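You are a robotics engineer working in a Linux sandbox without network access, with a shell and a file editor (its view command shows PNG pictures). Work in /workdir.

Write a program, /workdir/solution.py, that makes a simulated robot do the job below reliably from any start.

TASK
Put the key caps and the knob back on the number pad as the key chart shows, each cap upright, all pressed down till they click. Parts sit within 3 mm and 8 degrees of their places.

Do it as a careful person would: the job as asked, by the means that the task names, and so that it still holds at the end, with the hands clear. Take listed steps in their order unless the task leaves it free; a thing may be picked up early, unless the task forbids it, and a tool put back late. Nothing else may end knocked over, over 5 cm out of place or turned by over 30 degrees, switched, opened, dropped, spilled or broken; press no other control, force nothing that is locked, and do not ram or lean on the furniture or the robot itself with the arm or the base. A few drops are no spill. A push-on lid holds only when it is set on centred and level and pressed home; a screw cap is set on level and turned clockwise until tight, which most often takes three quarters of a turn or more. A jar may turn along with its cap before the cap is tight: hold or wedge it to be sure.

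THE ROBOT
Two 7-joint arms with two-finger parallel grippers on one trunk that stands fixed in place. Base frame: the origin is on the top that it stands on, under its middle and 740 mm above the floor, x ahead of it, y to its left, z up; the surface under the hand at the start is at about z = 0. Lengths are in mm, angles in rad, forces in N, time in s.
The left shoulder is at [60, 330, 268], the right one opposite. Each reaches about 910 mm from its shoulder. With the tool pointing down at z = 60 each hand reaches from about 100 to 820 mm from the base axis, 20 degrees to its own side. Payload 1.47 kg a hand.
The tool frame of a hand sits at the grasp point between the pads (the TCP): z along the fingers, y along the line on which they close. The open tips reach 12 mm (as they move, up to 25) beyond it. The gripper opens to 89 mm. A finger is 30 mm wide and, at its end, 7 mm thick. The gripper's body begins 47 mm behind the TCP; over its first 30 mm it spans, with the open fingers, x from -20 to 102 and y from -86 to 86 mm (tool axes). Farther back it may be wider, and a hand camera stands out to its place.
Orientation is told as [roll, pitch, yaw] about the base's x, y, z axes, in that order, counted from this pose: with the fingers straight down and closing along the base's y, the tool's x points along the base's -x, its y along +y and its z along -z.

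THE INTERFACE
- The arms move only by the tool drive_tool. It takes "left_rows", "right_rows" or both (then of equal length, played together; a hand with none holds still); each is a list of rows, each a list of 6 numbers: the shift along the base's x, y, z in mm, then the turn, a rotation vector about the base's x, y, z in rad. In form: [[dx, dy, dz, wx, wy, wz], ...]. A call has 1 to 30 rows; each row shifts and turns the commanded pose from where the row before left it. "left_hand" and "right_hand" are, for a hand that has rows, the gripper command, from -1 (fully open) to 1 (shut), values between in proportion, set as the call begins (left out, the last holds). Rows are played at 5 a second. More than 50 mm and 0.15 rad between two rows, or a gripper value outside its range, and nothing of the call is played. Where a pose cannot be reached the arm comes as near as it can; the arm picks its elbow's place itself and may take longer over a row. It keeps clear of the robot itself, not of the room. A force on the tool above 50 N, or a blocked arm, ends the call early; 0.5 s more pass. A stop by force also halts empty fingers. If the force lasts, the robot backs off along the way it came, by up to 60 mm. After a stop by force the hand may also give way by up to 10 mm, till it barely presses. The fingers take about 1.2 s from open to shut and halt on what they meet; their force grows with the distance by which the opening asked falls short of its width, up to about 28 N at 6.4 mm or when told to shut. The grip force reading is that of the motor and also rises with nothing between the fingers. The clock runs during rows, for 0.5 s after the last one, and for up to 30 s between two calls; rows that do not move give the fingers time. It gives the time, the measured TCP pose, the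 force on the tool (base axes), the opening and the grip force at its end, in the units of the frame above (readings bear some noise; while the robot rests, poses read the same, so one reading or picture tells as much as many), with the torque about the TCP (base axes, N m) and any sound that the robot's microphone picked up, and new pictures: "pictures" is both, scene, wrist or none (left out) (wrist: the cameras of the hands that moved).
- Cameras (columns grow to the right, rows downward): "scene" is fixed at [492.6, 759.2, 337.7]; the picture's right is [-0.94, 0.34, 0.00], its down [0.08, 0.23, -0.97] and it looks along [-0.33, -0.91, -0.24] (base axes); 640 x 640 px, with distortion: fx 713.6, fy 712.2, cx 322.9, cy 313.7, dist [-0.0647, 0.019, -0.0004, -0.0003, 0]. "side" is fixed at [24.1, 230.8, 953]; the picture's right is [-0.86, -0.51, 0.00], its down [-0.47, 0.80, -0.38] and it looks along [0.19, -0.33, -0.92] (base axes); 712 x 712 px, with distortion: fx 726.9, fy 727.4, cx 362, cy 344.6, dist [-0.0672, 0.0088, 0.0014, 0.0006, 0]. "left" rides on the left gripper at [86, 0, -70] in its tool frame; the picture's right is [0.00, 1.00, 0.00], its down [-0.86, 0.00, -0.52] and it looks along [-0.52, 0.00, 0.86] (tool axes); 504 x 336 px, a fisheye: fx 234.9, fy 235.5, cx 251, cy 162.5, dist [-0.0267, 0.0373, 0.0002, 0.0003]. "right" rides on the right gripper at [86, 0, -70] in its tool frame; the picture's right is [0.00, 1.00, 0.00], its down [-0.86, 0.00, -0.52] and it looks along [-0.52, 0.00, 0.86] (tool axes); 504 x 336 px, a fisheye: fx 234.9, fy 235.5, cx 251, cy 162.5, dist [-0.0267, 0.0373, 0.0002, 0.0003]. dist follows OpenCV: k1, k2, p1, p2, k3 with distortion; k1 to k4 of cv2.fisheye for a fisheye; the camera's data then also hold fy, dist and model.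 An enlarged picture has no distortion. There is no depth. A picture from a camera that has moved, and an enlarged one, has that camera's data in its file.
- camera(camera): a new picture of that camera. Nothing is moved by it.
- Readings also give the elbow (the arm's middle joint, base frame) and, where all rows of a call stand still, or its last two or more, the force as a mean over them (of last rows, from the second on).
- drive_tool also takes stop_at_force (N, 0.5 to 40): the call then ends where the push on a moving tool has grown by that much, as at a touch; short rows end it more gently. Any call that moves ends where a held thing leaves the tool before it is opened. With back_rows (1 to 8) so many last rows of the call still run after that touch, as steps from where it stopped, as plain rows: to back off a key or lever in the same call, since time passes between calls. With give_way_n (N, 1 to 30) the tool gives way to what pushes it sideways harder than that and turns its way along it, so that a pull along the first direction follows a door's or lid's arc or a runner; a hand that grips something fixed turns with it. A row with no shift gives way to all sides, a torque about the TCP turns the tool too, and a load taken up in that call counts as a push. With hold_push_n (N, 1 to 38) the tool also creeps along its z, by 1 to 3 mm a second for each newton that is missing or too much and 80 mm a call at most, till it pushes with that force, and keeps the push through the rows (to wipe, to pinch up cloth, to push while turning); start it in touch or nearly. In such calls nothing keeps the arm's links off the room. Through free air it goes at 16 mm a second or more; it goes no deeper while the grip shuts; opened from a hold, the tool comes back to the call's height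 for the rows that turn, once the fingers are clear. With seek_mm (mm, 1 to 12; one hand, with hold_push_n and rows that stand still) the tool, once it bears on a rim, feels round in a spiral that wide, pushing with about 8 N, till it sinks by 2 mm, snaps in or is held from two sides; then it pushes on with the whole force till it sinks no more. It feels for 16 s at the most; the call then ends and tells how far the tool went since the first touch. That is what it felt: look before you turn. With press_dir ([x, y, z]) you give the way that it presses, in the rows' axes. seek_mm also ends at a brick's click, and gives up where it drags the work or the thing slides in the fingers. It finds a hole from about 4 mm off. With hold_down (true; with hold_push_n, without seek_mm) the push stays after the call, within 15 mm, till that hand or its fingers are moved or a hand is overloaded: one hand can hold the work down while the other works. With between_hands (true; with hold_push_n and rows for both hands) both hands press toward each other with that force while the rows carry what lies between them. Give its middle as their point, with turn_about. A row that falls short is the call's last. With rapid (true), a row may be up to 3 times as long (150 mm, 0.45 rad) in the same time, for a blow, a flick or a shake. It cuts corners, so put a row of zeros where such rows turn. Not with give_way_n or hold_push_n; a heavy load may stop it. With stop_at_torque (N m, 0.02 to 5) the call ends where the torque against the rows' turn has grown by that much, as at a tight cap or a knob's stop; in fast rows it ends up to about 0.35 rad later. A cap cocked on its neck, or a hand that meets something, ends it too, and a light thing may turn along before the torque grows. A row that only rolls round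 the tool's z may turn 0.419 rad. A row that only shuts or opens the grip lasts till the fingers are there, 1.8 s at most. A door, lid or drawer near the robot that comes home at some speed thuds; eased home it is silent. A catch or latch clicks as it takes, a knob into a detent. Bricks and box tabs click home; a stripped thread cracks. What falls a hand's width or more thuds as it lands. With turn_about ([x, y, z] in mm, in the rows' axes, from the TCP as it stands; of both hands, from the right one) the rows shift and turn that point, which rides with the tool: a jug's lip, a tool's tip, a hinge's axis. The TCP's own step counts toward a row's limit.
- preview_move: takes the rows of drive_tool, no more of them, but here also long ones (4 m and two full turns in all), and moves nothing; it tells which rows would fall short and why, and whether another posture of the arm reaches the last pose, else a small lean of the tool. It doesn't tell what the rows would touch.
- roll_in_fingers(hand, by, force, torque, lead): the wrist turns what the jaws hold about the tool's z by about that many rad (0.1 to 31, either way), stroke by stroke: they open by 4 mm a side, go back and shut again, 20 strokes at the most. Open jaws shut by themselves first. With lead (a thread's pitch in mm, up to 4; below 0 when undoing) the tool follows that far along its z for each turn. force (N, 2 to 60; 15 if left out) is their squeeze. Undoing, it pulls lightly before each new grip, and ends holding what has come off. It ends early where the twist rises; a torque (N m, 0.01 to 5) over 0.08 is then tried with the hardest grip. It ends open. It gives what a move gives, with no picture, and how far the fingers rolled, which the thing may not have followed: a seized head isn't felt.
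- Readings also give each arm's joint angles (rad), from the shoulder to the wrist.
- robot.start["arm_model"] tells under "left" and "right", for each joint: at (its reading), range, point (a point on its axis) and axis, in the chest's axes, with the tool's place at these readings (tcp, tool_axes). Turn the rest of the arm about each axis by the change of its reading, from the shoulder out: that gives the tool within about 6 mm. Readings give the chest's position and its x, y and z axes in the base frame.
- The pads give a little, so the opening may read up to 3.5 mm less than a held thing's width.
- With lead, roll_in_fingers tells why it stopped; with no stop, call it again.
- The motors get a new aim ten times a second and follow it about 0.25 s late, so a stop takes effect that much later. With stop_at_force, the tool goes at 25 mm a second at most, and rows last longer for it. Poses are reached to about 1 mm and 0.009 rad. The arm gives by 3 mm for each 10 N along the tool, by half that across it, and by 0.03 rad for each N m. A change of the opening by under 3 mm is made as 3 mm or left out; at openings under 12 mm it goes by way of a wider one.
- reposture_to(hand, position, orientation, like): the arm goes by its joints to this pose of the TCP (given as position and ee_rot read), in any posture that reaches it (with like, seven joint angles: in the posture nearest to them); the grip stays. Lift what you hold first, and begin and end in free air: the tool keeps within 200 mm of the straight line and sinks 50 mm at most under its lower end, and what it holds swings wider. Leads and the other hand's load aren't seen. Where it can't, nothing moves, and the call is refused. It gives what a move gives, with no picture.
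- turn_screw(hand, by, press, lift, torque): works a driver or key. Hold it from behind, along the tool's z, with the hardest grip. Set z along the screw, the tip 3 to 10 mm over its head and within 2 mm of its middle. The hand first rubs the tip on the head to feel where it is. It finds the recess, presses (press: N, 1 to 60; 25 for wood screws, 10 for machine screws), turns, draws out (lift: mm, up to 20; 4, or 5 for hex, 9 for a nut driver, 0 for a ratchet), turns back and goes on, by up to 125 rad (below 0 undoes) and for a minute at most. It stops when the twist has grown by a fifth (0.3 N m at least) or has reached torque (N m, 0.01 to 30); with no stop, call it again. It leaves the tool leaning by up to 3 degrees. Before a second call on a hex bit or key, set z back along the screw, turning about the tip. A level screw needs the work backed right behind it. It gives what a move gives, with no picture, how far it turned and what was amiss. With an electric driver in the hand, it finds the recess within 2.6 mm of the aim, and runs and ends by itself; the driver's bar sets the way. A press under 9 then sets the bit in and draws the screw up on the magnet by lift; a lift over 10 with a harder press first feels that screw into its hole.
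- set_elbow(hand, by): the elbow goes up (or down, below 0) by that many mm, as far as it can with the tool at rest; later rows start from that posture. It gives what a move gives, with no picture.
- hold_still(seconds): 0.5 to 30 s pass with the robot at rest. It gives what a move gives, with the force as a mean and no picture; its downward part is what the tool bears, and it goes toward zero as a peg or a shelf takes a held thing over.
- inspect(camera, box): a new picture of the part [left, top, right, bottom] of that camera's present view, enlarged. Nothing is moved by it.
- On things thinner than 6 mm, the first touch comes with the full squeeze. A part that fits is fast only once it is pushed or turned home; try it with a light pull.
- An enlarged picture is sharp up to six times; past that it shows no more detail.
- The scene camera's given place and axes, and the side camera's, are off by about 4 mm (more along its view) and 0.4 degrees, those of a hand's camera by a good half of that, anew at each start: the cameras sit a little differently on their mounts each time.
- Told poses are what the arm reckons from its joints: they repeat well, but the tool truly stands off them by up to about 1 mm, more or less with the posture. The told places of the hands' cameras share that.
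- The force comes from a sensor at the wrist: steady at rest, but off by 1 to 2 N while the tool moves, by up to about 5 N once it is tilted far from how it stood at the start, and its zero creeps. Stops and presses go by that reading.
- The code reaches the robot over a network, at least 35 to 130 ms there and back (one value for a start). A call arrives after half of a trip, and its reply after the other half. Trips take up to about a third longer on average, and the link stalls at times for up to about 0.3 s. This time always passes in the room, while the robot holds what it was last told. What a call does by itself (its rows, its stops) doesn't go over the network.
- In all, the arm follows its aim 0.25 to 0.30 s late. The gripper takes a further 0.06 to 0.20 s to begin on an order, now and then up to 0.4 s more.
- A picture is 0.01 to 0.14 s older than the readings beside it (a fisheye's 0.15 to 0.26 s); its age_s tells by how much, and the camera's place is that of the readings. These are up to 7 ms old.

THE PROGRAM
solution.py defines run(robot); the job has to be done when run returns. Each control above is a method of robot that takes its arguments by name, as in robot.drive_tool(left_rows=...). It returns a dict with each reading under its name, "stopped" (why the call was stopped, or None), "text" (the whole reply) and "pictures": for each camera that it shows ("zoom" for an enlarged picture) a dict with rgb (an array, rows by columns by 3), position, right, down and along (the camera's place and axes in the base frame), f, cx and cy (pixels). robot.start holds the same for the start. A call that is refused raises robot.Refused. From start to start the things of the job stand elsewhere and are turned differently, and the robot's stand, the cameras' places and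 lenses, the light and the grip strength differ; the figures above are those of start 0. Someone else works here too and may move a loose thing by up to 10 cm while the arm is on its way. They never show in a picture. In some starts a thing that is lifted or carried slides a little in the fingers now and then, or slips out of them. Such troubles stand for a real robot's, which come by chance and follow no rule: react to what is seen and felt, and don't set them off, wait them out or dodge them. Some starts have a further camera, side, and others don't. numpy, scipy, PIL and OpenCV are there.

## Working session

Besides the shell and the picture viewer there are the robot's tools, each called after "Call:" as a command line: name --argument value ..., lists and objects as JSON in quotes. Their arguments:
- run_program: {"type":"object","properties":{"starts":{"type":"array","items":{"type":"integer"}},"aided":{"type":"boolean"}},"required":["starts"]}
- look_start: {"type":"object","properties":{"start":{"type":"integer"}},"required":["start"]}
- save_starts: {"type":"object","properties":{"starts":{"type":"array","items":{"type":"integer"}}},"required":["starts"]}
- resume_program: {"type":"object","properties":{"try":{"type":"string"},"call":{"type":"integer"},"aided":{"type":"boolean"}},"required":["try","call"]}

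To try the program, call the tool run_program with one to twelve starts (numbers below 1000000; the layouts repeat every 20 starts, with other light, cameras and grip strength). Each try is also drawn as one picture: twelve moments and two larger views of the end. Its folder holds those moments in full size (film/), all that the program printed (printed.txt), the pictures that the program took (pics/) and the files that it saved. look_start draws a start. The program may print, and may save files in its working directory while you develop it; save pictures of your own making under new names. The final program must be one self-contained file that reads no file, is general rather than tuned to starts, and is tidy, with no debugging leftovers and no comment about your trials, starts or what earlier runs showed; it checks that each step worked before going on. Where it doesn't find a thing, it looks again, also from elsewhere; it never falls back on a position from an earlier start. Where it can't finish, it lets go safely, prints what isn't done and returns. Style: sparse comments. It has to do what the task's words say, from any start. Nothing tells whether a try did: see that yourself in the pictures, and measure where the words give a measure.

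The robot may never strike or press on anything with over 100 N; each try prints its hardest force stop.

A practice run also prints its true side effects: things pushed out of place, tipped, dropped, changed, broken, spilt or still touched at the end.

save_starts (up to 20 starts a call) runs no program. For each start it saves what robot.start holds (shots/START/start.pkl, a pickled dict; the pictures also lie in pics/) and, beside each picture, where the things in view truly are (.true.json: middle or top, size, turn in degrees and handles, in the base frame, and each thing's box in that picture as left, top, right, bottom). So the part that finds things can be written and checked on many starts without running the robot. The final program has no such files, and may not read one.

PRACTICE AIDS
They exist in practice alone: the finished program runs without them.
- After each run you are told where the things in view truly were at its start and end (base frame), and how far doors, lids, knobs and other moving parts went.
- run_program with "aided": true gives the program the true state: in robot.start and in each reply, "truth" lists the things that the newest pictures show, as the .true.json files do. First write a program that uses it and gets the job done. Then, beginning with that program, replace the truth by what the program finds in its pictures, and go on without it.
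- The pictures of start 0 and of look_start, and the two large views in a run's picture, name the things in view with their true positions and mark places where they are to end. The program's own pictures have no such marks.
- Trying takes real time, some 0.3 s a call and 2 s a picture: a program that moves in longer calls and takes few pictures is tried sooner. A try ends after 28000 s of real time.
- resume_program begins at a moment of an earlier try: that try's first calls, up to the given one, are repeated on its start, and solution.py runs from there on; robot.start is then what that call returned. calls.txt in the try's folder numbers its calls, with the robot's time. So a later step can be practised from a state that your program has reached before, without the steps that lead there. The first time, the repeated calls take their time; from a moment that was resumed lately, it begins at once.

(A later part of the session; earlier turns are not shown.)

```bash
cd /workdir && cat src/b_vision.py
```

```text
# ---------------------------------------------------------------- seeing

class View:
    """A hand camera's picture; offset corrects the camera's place, in tool axes, and wood is the table's tint."""

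    def __init__(self, picture, offset=np.zeros(3), wood=np.zeros(2)):
        self.rgb, self.wood = picture['rgb'], wood
        self.R = np.array([picture['right'], picture['down'], picture['along']], float).T
        self.tool = self.R @ CAMERA_AXES.T
        self.eye = np.array(picture['position'], float) + self.tool @ offset
        self.focal = np.array([picture['f'], picture.get('fy', picture['f'])])
        self.centre = np.array([picture['cx'], picture['cy']])
        self.fisheye = picture['dist'] if picture.get('model') == 'fisheye' else None

    def project(self, points):
        c = (np.asarray(points, float) - self.eye) @ self.R
        if self.fisheye is None:
            return c[..., :2] / np.maximum(c[..., 2:], 1e-3) * self.focal + self.centre
        r = np.linalg.norm(c[..., :2], axis=-1, keepdims=True) + 1e-9
        t = np.arctan2(r, c[..., 2:])
        t = t * (1 + sum(k * t ** (2 * i + 2) for i, k in enumerate(self.fisheye)))
        return c[..., :2] / r * t * self.focal + self.centre

    def sample(self, points):
        return look_up(self.rgb, self.project(points))

    def shows(self, points, margin=0):
        u = self.project(points)
        return np.all((u >= margin) & (u < np.array(self.rgb.shape[1::-1]) - 1 - margin), axis=-1)

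    def before_fingers(self, points, slope=0.82):
        ray = (points - self.eye) @ self.tool
        return -ray[..., 0] < slope * ray[..., 2]

    def slide(self, point, z):
        """The point at height z on the line of sight through point."""
        ray = point - self.eye
        return self.eye + ray * (z - self.eye[2]) / ray[2]

    def tints(self, rgb):
        """The logarithms of red and of blue over green, less those of the table."""
        logs = np.log(rgb + 3)
        return np.moveaxis(logs[..., ::2] - logs[..., 1:2] - self.wood, -1, 0)

    def colours(self, rgb, ground=255):
        """Where rgb has each of the parts' colours; ground is the blue of the background."""
        red, blue = self.tints(rgb)
        return {'teal': red < -0.55, 'yellow': (blue < -0.5) & (red > -0.35),
                'cream': (rgb[..., 2] > 1.5 * ground + 4) & (red > -0.45) & (blue > -0.2)}


def table_tint(view):
    points = grid(140, 300, 0.2) + [250, 0, 0]
    return np.median(view.tints(view.sample(points))[:, view.shows(points, 5) & view.before_fingers(points)], axis=1)


def find_wall(view):
    """The y at which the table ends on the robot's right."""
    points = grid(80, 140, 0.5) + [380, -610, 0]
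    red, blue = view.tints(view.sample(points))
    return points[np.argmax(np.r_[np.median(red - blue, axis=1)[:-1] < -0.2, True]), 0, 1]


FACE = grid(9, 9, RES)
LEGEND = (abs(FACE[..., 0]) <= 6) & (abs(FACE[..., 1]) <= 6.2)


def make_templates():
    raw = zlib.decompress(base64.b85decode(''.join(GLYPHS.split())))
    glyphs = np.frombuffer(raw, np.uint8).reshape(len(CAPS), 26, 36).astype(np.float32) / 7
    u, v = FACE[..., 0].astype(np.float32), FACE[..., 1].astype(np.float32)
    bar = np.clip((4.2 - abs(u)) * RES + 0.5, 0, 1) * np.clip((0.63 - abs(v + 4.76)) * RES + 0.5, 0, 1)
    return {n: cv2.remap(g, u * 3 + 17.5, (5.5 - v) * 3, cv2.INTER_CUBIC)
            + blur(bar, 0.6) * (1 if n in TEAL else 0.87) for n, g in zip(CAPS, glyphs)}


TEMPLATE = make_templates()
COARSE = {n: unit_rows(blur(t, 3)[18:-18:3, 18:-18:3].ravel()) for n, t in TEMPLATE.items()}


def ink(rgb, teal, res):
    """Contrast of thin strokes against the face that they are printed on."""
    disc = cv2.getStructuringElement(cv2.MORPH_ELLIPSE, (int(3.6 * res) | 1,) * 2)
    grey = rgb @ np.float32([0.35, 0.55, 0.1]) if teal else rgb[..., 1]
    face = cv2.morphologyEx(blur(grey, 0.25 * res), cv2.MORPH_OPEN if teal else cv2.MORPH_CLOSE, disc)
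    return (grey - face if teal else face - grey) / (face + 4)


def search_legend(view, names, R, t, reach, turns=(0.,)):
    """For each name (all of one colour) the best (score, name, axes, place), best first."""
    half = 8 + 1.42 * (6 + reach)
    image = blur(ink(view.sample(grid(half, half, 4) @ R.T + t), names[0] in TEAL, 4), 1.4)
    patch, shifts = grid(6 + reach, 6 + reach, 2), grid(reach, reach, 2).reshape(-1, 3)
    templates = np.array([COARSE[n] for n in names]).T
    scores = []
    for a in turns:
        turned = look_up(image, patch @ rotz(a).T * [4, -4, 0] + len(image) // 2)
        windows = np.lib.stride_tricks.sliding_window_view(turned, (25, 25)).reshape(-1, 625)
        scores.append(unit_rows(windows) @ templates)
    scores = np.array(scores)
    found = []
    for i, name in enumerate(names):
        a, s = np.unravel_index(np.argmax(scores[..., i]), scores.shape[:2])
        axes = R @ rotz(turns[a])
        found.append((scores[a, s, i], name, axes, t + axes @ shifts[s]))
    return sorted(found, key=lambda f: -f[0])


def fit_legend(view, name, R, t, tilt=1e-4, rise=1e-3):
    """Refines the pose of a cap's top; tilt and rise say how far it may leave its plane."""
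    points, moved, score = FACE[LEGEND], np.zeros(6), 0.
    prior = np.array([3, 3, rise, tilt, tilt, 0.2]) ** -2.
    for sigma in (0.7, 0.5, 0.3, 0.3, 0.25, 0.25):
        image = blur(ink(view.sample(FACE @ R.T + t), name in TEAL, RES), sigma * RES)
        model = blur(TEMPLATE[name], sigma * RES)
        seen, wanted = unit_rows(image[LEGEND]), unit_rows(model[LEGEND])
        score = seen @ wanted
        if score < 0.2:
            break
        mean = (image / image[LEGEND].std() + model / model[LEGEND].std()) / (2 * len(points) ** 0.5)
        down, right = (g[LEGEND] for g in np.gradient(mean, 1 / RES))
        ray = points - (view.eye - t) @ R
        slope = np.stack([right, -down, (down * ray[:, 1] - right * ray[:, 0]) / ray[:, 2]], 1)
        J = np.c_[slope, np.cross(points, slope)]
        J -= J.mean(0) + np.outer(wanted, wanted @ J)
        miss = wanted - seen
        weight = len(points) / ((3 * np.linalg.norm(miss) + 0.06) * sigma * RES) ** 2
        step = np.linalg.solve(J.T @ J * weight + np.diag(prior), J.T @ miss * weight - prior * moved)
        moved += step
        R, t = R @ rotv(step[3:]), t + R @ step[:3]
    return score, name, R, t


def read_cap(view, teal, R, t, reach, turns=(0.,)):
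    """(score, name, axes, place) of the legend that fits best near t."""
    names = [n for n in CAPS if (n in TEAL) == teal]
    rough = search_legend(view, names, R, t, reach, turns)
    fits = [fit_legend(view, *f[1:]) for f in rough[:4] if f[0] > max(0.5, rough[0][0] - 0.15)]
    return max(fits, key=lambda f: f[0], default=(0., None, R, t))


def blobs(mask, points, res):
    """(area, middle) of each patch of the mask."""
    count, labels = cv2.connectedComponents(mask.astype(np.uint8))
    sizes = np.bincount(labels.ravel()) / res ** 2
    return [(sizes[k], points[labels == k].mean(0)) for k in range(1, count) if sizes[k] > 5]


def find_knob(view, top, reach):
    """The middle of the top of an upright knob near top."""
    points = grid(reach + 20, reach + 20, 3) + top - 9 * UP
    for area, middle in blobs(view.colours(blur(view.sample(points), 1.5))['yellow'], points, 3):
        if 150 < area < 600 and np.linalg.norm(middle[:2] - top[:2]) < reach:
            return middle + 9 * UP
    return None


def find_held_knob(view, top):
    """The middle of the held knob's top, from the well lit near edge of its foot."""
    local = grid(9, 13, 6) + [7, 0, 0]
    rgb = blur(view.sample((local + [0, 0, SIZE['knob'][2]]) @ view.tool.T + top), 1.5)
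    body = local[view.colours(rgb)['yellow']]
    if len(body) < 600:
        return None
    edge = body[:, 0].max()
    middle = [edge - 7.8, body[body[:, 0] > edge - 5, 1].mean(), 0]
    log('  knob held', middle)  #D
    return top + view.tool @ middle if abs(middle[0]) < 6 else None


def scan_table(view, points, shown):
    """Which of the points, 1 mm apart, aren't bare table, and the (colour, place) of what may be parts."""
    rgb = blur(view.sample(points), 0.7)
    masks = view.colours(rgb, cv2.medianBlur(rgb[..., 2].astype(np.uint8), 57))
    red, blue = view.tints(rgb)
    foreign = np.any([red - blue < -0.32, red > 0.35, *masks.values()], axis=0)
    seeds = []
    for colour, size in (('cream', 11), ('teal', 19), ('yellow', 13)):
        mask = cv2.morphologyEx((masks[colour] & shown).astype(np.uint8), cv2.MORPH_CLOSE, np.ones((3, 3)))
        labels = cv2.connectedComponents(mask)[1]
        density = blur(mask * (np.bincount(labels.ravel()) < 9 * size ** 2)[labels], 0.35 * size)
        while density.max() > 0.5:
            seeds.append((colour, points.reshape(-1, 3)[np.argmax(density)]))
            density[np.linalg.norm(points - seeds[-1][1], axis=-1) < size] = 0
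    return foreign & shown, seeds


def surface_points(name):
    """Points on a part's blank faces and on its edges, each with the normals of the faces that meet there."""
    half = SIZE[name] / 2
    if name == 'knob':
        ring, steps = rotz(np.arange(10) * np.pi / 5)[:, :, 0], (0.5,)
        foot, top, socket, blank = ring * half, ring * half, ring * 3.5, ring * 3.5
    else:
        ring, steps = np.array([[1, 1, 0], [-1, 1, 0], [-1, -1, 0], [1, -1, 0]]), (0.14, 0.5, 0.86)
        foot, top, socket, blank = ring * half, ring * (half - TAPER), ring * 2.9, ring * (half - 3.3)
    foot, top, socket, blank = foot - half * UP, top + half * UP, socket - half * UP, blank + half * UP
    sides = np.cross(np.roll(foot, -1, 0) - foot, top - foot)
    sides /= np.linalg.norm(sides, axis=1, keepdims=True)
    faces, edges = [], []
    for k, side in enumerate(sides):
        for s in steps:
            a, b, c = (p[k] + s * (p[(k + 1) % len(p)] - p[k]) for p in (foot, top, socket))
            faces += [(a + h * (b - a), side, side) for h in (0.14, 0.5, 0.86)]
            faces += [(a + 0.3 * (c - a), -UP, -UP), (blank[k], UP, UP)]
            edges += [(a, side, -UP), (b, side, UP), (c, -UP, -UP)]
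            if name != 'knob':
                edges.append((foot[k] + s * (top[k] - foot[k]), side, sides[k - 1]))
    return np.array(faces + edges), len(faces)


def fit_shape(views, name, middle, reach, height_at, count=3000):
    """The (score, axes, middle) of a part that lies any way up within reach, by breeding random poses."""
    points, blanks = surface_points(name)
    rng, evidence = np.random.default_rng(0), []
    for view in views:
        res = view.focal[0] / np.linalg.norm(view.eye - middle)
        rgb = blur(view.rgb, 0.25 * res)
        slope = np.hypot(*np.gradient(np.log(rgb.mean(-1) + 6))) * res
        edge = slope ** 2 / (slope ** 2 + 0.15 ** 2)
        match = view.colours(rgb, np.percentile(rgb[..., 2], 30))[COLOUR[name]]
        evidence.append((view, res, match * (1 if name == 'knob' else 1 - edge), edge))
    t = middle + rng.uniform(-1, 1, (count // 10, 200, 3)) * reach
    score = sum(look_up(blur(face, 3 * res), view.project(t)) for view, res, face, _ in evidence)
    t = t.reshape(-1, 3)[np.argsort(-score * (t[..., 2] > height_at(t) + 3), axis=None)[:count]]
    R, quarters = rotv(rng.normal(size=(count, 3)) * 9), Rotation.create_group('O').as_matrix()
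    for sigma in np.geomspace(2.2, 0.3, 14):
        p, *normals = (points[:, i] @ R.transpose(0, 2, 1) for i in range(3))
        p += t[:, None]
        sums = np.full((2, count, len(points)), 1e-6)
        for view, res, face, edge in evidence:
            ray = (view.eye - t)[..., None] / np.linalg.norm(view.eye - middle)
            # Faces that look up are the well lit ones.
            weight = np.maximum(*(np.clip(4 * (n @ ray)[..., 0], 0, 1) * (0.2 + n[..., 2].clip(0)) for n in normals))
            u = view.project(p)
            sums[0] += weight * np.c_[look_up(blur(face, sigma * res), u[:, :blanks]),
                                      look_up(blur(edge, sigma * res), u[:, blanks:])]
            sums[1] += weight
        on_faces, on_edges = (np.divide(*part.sum(2)) for part in np.split(sums, [blanks], 2))
        gaps = p[..., 2] - height_at(p)
        score = np.sqrt(on_faces * on_edges) - 0.1 * (-1.5 - gaps).clip(0).mean(1) - 0.02 * (gaps.min(1) - 3).clip(0)
        order = np.argsort(-score)
        best = score[order[0]], R[order[0]], t[order[0]]
        parents, size = order[(rng.random(count) ** 3 * count / 8).astype(int)], 1.4 * sigma * rng.random((count, 1))
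        t = t[parents] + rng.normal(size=(count, 3)) * size
        R = rotv(rng.normal(size=(count, 3)) * size / 8) @ R[parents]
        R[::3] = R[::3] @ quarters[rng.integers(len(quarters), size=len(R[::3]))]
    return best


def find_stem(view, t, reach):
    points = grid(reach + 5, reach + 5, 5) + t
    rgb = blur(view.sample(points), 1)
    red = rgb[..., 0] - rgb[..., 1:].max(-1) > 0.4 * (rgb[..., 0] + 10)
    stems = [m for area, m in blobs(red, points, 5) if 7 < area < 40 and np.linalg.norm(m - t) < reach]
    return min(stems, key=lambda m: np.linalg.norm(m - t), default=None)


def pad_marks(view, pad, places, seated, reach):
    """For the bare stems and seated caps in view: where each is on the pad, and the line of sight to it."""
    R, marks = rotz(pad[3]), {}
    for name in CAPS:
        local = places[name] + UP * (SEAT_Z + SIZE[name][2] if name in seated else STEM_Z)
        t = pad[:3] + R @ local
        if not view.shows(t, 20):
            continue
        if name in seated:
            score, _, _, t = fit_legend(view, *search_legend(view, [name], R, t, reach)[0][1:])
            t = t if score > 0.86 else None
        else:
            t = find_stem(view, t, reach)
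        if t is not None:
            marks[name] = local, t - view.eye
    return marks


def fit_pad(view, pad, marks, spread):
    """Fits the pad's [x, y, z, yaw], the last two within about spread; also names the marks that agree."""
    if not marks:
        return pad, []
    model, rays = (np.array(column) for column in zip(*marks.values()))

    def misses(v):
        d = model @ rotz(v[3]).T + v[:3] - view.eye
        return d[:, :2] - rays[:, :2] * d[:, 2:] / rays[:, 2:]

    guess = pad - np.r_[np.median(misses(pad), axis=0), 0, 0]
    fit = least_squares(lambda v: np.r_[misses(v).ravel(), 0.25 * (v - pad)[2:] / spread], guess,
                        loss='soft_l1', f_scale=0.3, x_scale=[1, 1, 1, 0.02]).x
    return fit, [n for n, e in zip(marks, misses(fit)) if np.linalg.norm(e) < 1.2]


def card_axes(yaw, lean=CARD_LEAN):
    return rotz(yaw) @ rotv([np.pi / 2 - lean, 0, 0])


def find_chart(view):
    """The key chart's (score, [x, y, yaw, lean, lift]); x, y is the point of its foot under the diagram."""
    res = 0.2
    points = grid(110, 150, res) + [0, 150, 0]
    local = (points - [0, DIAGRAM_UP, 0]) / DIAGRAM_SCALE
    model = np.full(points.shape, 200, np.float32)
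    model[np.all(abs(local - PAD_MIDDLE)[..., :2] < PAD_SIZE / 2, -1)] = 55, 60, 70
    for name, place in USUAL.items():
        colour = (200, 160, 25) if name == 'knob' else (30, 125, 120) if name in TEAL else (170, 160, 140)
        model[np.all(abs(local - place)[..., :2] < SIZE[name][:2] / 2 - 0.5, -1)] = colour
    model = blur(model, 0.7)

    def picture(v, where):
        return blur(view.sample((where + [0, v[4], 0]) @ card_axes(v[2], v[3]).T + [v[0], v[1], 0]), 0.7)

    def match(image):
        return cv2.matchTemplate(image, model, cv2.TM_CCOEFF_NORMED)[0]

    strip, best = grid(510, 150, res) + [0, 150, 0], (-1, None)
    for x in range(350, 680, 10):
        for yaw in np.arange(-0.5, 0.51, 0.1) - np.pi / 2:
            scores = match(picture([x, 0, yaw, CARD_LEAN, 0], strip))
            if scores.max() > best[0]:
                foot = np.array([x, 0, 0]) + rotz(yaw)[:, 0] * (np.argmax(scores) / res - 400)
                best = scores.max(), np.array([foot[0], foot[1], yaw, CARD_LEAN, 0])
    simplex = best[1] + np.r_[np.zeros((1, 5)), np.diag([5, 5, 0.05, 0.03, 3])]
    fit = minimize(lambda v: -match(picture(v, points))[0] + (v[4] / 100) ** 2, best[1], method='Nelder-Mead',
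                   options={'initial_simplex': simplex, 'maxfev': 300})
    return -fit.fun, fit.x


def diagram_points(chart, local):
    card = np.asarray(local) * DIAGRAM_SCALE + [0, DIAGRAM_UP + chart[4], 0]
    return card @ card_axes(chart[2], chart[3]).T + [chart[0], chart[1], 0]


def read_chart(view, chart):
    """The mean match, and the place on the pad that the chart gives each part."""
    scores = np.full((len(CAPS), len(CAPS)), -1.)
    for i, cell in enumerate(CAPS):
        alike = [n for n in CAPS if np.array_equal(SIZE[n], SIZE[cell])]
        for scale in (1.1, 1.2, 1.3):
            axes = card_axes(chart[2], chart[3]) * DIAGRAM_SCALE * scale
            for score, name, _, _ in search_legend(view, alike, axes, diagram_points(chart, USUAL[cell]), 2):
                scores[i, CAPS.index(name)] = max(score, scores[i, CAPS.index(name)])
    cells, caps = linear_sum_assignment(scores + 0.1 * np.eye(len(CAPS)), maximize=True)
    return scores[cells, caps].mean(), dict(USUAL, **{CAPS[n]: USUAL[CAPS[c]] for c, n in zip(cells, caps)})
```

```bash
cd /workdir && cat src/c_arm.py
```

```text
# ---------------------------------------------------------------- the arms

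# Spheres round the right arm, upright with all joints at 0: link, from, to, radius, count.
LINKS = [(0, (0, 0, 0), (0, 0, 220), 55, 5), (1, (0, 0, 268), (0, 75, 268), 50, 2),
         (2, (0, 80, 310), (0, 70, 400), 48, 3), (2, (0, 0, 410), (0, 0, 410), 48, 1),
         (3, (0, 0, 460), (52, -65, 561), 50, 3), (4, (52, 0, 561), (52, 60, 561), 48, 2),
         (4, (20, 50, 620), (-25, 10, 740), 46, 3), (4, (20, -30, 620), (-25, -10, 740), 46, 3),
         (5, (-25, 0, 790), (-25, -20, 903), 45, 3), (5, (-25, 35, 830), (-25, 55, 903), 40, 2),
         (6, (-63, 0, 903), (-101, 0, 903), 45, 2), (6, (-101, 0, 945), (-101, 0, 990), 45, 2)]
# Spheres round the gripper, in tool axes: middle and radius.
GRIPPER = np.array([(0, 12, 5, 20), (0, -12, 5, 20), (0, 30, -35, 28), (0, -30, -35, 28), (0, 25, -78, 38),
                    (0, -25, -78, 38), (0, 15, -120, 42), (0, -15, -120, 42), (-42, 0, -125, 26),
                    (86, 0, -72, 24), (62, 0, -98, 14)], float)
JOINT_LOW = np.array([-2.6, -1.7, -2.5, 0.5, -2.5, -1.3, -2.5])
JOINT_HIGH = np.array([2.6, 1.7, 2.5, 2.85, 2.5, 2.7, 2.5])


def tip_reach(gap):
    """How far the finger tips stand beyond the TCP at this opening."""
    return np.sqrt(53 ** 2 - ((gap - 19) / 2) ** 2) - 28


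def leaning_grip(axes):
    """From a part's foot to the TCP of a deep grip, with the fingers' lower corner just off the table."""
    corners = np.array([[15, 0, 25], [-15, 0, 25]]) @ axes.T
    lean = min(1, 3 * abs(axes[2, 0]))
    return at_height(-axes @ [0.6 * lean * -15 * np.sign(axes[2, 0]), 0, 19], 2.5 - corners[:, 2].min())


class Model:
    """Kinematics of one arm, for many postures at a time."""

    def __init__(self, start, side):
        told = start['arm_model'][side]
        chest, origin = np.array(start['chest axes']), np.array(start['chest position'])
        self.at = np.array(told['at'])
        self.point = np.array(told['point']) @ chest + origin
        self.axis = np.array(told['axis']) @ chest
        self.axis /= np.linalg.norm(self.axis, axis=1, keepdims=True)
        self.tcp = np.array(told['tcp']) @ chest + origin
        self.tool = rotv(rotvec((np.array(told['tool_axes']) @ chest).T))
        self.base = at_height(self.point[0], 0)
        R, t = self.frames(np.zeros((1, 7)))
        balls = [(k, (self.base + p * [1, -np.sign(self.base[1]), 1] - t[0, k]) @ R[0, k], r)
                 for k, a, b, r, n in LINKS for p in np.linspace(a, b, n)]
        balls += [(7, self.tcp + self.tool @ g[:3], g[3]) for g in GRIPPER]
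        self.link, self.middle, self.radius = (np.array(column) for column in zip(*balls))

    def frames(self, q):
        turns = rotv((self.axis * (q - self.at)[..., None]).reshape(-1, 3)).reshape(-1, 7, 3, 3)
        R, t = np.tile(np.eye(3), (len(q), 8, 1, 1)), np.zeros((len(q), 8, 3))
        for i in range(7):
            R[:, i + 1] = R[:, i] @ turns[:, i]
            t[:, i + 1] = t[:, i] + (R[:, i] - R[:, i + 1]) @ self.point[i]
        return R, t

    def pose(self, q):
        R, t = self.frames(q)
        return R[:, 7] @ self.tcp + t[:, 7], R[:, 7] @ self.tool

    def spheres(self, q):
        R, t = self.frames(q)
        return np.einsum('nsij,sj->nsi', R[:, self.link], self.middle) + t[:, self.link]

    def step(self, q, p, axes, free=np.ones(7)):
        """The least joint motion toward a pose, as the arm itself makes it."""
        R, t = self.frames(q)
        tcp = R[:, 7] @ self.tcp + t[:, 7]
        axis = np.einsum('nkij,kj->nki', R[:, :7], self.axis)
        arm = tcp[:, None] - np.einsum('nkij,kj->nki', R[:, :7], self.point) - t[:, :7]
        J = np.concatenate([np.cross(axis, arm) / 1000, axis], -1) * free[:, None]
        miss = np.c_[(p - tcp) / 1000, rotvec(axes @ (R[:, 7] @ self.tool).transpose(0, 2, 1))]
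        dq = (J @ np.linalg.solve(J.transpose(0, 2, 1) @ J + 1e-5 * np.eye(6), miss[..., None]))[..., 0]
        return q + dq / np.maximum(1, abs(dq).max(1, keepdims=True) / 0.7)

    def bearing(self, p):
        return np.arctan2(p[..., 1] - self.base[1], p[..., 0] - self.base[0])

    def solve(self, p, axes, swivel):
        """Postures with the third joint at swivel, and whether they reach the poses."""
        q = np.tile([0, 0.1, 0, 2.0, 0, 1.04, 0], (len(p), 1))
        q[:, 0], q[:, 2] = np.sign(self.axis[0, 2]) * self.bearing(p) - swivel, swivel
        roll = self.pose(q)[1].transpose(0, 2, 1) @ axes
        q[:, 6] = np.arctan2(roll[:, 1, 0], roll[:, 0, 0]) * np.sign(self.axis[6] @ self.tool[:, 2])
        for _ in range(12):
            q = self.step(q, p, axes, np.array([1, 1, 0, 1, 1, 1, 1.]))
        return wrap(q), np.linalg.norm(self.pose(q)[0] - p, axis=1) < 0.5

    def twist(self, start, yaw, end, end_yaw):
        """The turn from yaw to end_yaw that doesn't pass the last joint's stop."""
        a, b = self.bearing(start), self.bearing(end)
        return b + (end_yaw - b) % (2 * np.pi) - a - (yaw - a) % (2 * np.pi)


class Hand:
    """Moves, touches and pictures of one arm."""

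    def __init__(self, robot, side):
        self.robot, self.side = robot, side
        self.model = Model(robot.start, side)
        self.reply = robot.start
        self.offset = np.zeros(3)
        self.touches, self.levels = [], []
        self.gauged = self.clicked = False
        self.holding = None

    def reading(self, name):
        return np.array(self.reply[f'{self.side}_{name}'], float)

    @property
    def position(self):
        return self.reading('position')

    @property
    def axes(self):
        return Rotation.from_euler('xyz', self.reading('ee_rot')).as_matrix() @ tool_axes(0.)

    @property
    def yaw(self):
        return self.reading('ee_rot')[2]

    @property
    def joints(self):
        return self.reading('joint angles')

    @property
    def gap(self):
        return float(self.reading('finger_gap'))

    @property
    def tips(self):
        return self.position[2] - tip_reach(self.gap)

    @property
    def table(self):
        """The height of the table as this arm reckons it."""
        return float(np.median(self.touches)) if self.touches else 0.

    @property
    def pad_level(self):
        """The same, under the pad."""
        return float(np.median(self.levels[-5:])) if self.levels else self.table

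    def drive(self, rows, gap=None, **options):
        """Plays the rows; tells whether they were stopped."""
        if gap is not None:
            options[f'{self.side}_hand'] = float(np.clip(1 - 2 * gap / 88.7, -1, 1))
        for i in range(0, len(rows), 30):
            options[f'{self.side}_rows'] = np.array(rows[i:i + 30], float).tolist()
            self.reply = self.robot.drive_tool(**options)
            self.clicked |= any(line.startswith('heard') and ('snap' in line or 'click' in line)
                                for line in self.reply['text'].splitlines())
            if (self.reply['stopped'] and 'as was asked' not in self.reply['stopped']) or 'heard' in self.reply['text']:  #D
                log('   ', [l[:200] for l in self.reply['text'].splitlines() if l.startswith(('heard', 'stopped'))], self.position)  #D
            if self.reply['stopped']:
                return True
        return False

    def move(self, p, turn=None, gap=None, pace=30, level=True, **options):
        """A straight move; with turn, the tool also yaws by that much and is set level."""
        shift = np.asarray(p, float) - self.position
        count = int(max(1, np.ceil(np.linalg.norm(shift) / pace), np.ceil(abs(turn or 0) / 0.13)))
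        rows = np.tile(np.r_[shift, 0, 0, turn or 0] / count, (count, 1))
        if turn is not None and level:
            rows[0, 3:5] = np.clip(rotvec(tool_axes(self.yaw) @ self.axes.T)[:2], -0.04, 0.04)
        if self.drive(np.r_[rows, np.zeros((1, 6))], gap, **options):
            raise Trouble(self.reply['stopped'])

    def rise(self, z, gap=None, pace=30):
        if self.position[2] < z - 1:
            self.move(at_height(self.position, z), gap=gap, pace=pace)
        elif gap is not None:
            self.grip(gap)

    def grip(self, gap):
        self.drive(np.zeros((2 + int(abs(gap - self.gap) / 12), 6)), gap)

    def release(self):
        self.holding = None
        self.grip(self.gap + 7)

    def feel_down(self, slow, fast=0.):
        """Sinks by at most fast + slow, till the tool touches something."""
        steps = []
        for way, pace in ((fast, 4), (slow, 0.7)):
            count = int(np.ceil(way / pace))
            steps += [[0, 0, -way / count, 0, 0, 0] for _ in range(count)]
        return self.drive(steps + [[0] * 6], stop_at_force=3)

    def reposture(self, q):
        p, axes = (a[0] for a in self.model.pose(q[None]))
        angles = Rotation.from_matrix(axes @ tool_axes(0.).T).as_euler('xyz')
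        try:
            self.reply = self.robot.reposture_to(hand=self.side, position=p.tolist(),
                                                 orientation=angles.tolist(), like=q.tolist())
        except self.robot.Refused as refusal:
            raise Trouble(str(refusal))
        if abs(self.joints - q).max() > 0.25 and q is not PARKED:  #D
            log('   reposture off', q, self.joints)  #D
        if self.reply['stopped'] or np.linalg.norm(self.position - p) > 10:
            raise Trouble(self.reply['stopped'] or 'the arm fell short')

    def look(self):
        return View(self.robot.camera(camera=self.side)['pictures'][self.side], self.offset)

    def zoom(self, points):
        """An enlarged picture that takes in the points."""
        right, down, along = (self.axes @ CAMERA_AXES).T
        lens = View(dict(self.robot.start['pictures'][self.side], right=right, down=down, along=along,
                         position=self.position + self.axes @ CAMERA_AT), self.offset)
        u = lens.project(np.reshape(points, (-1, 3)))
        size = np.array(lens.rgb.shape[1::-1])
        half = int(np.clip(np.ptp(u, axis=0).max() / 2 + 1, 42, size.min() // 2))
        middle = np.clip(np.round((u.min(0) + u.max(0)) / 2), half, size - half)
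        box = [int(b) for b in np.r_[middle - half, middle + half]]
        return View(self.robot.inspect(camera=self.side, box=box)['pictures']['zoom'], self.offset)
```

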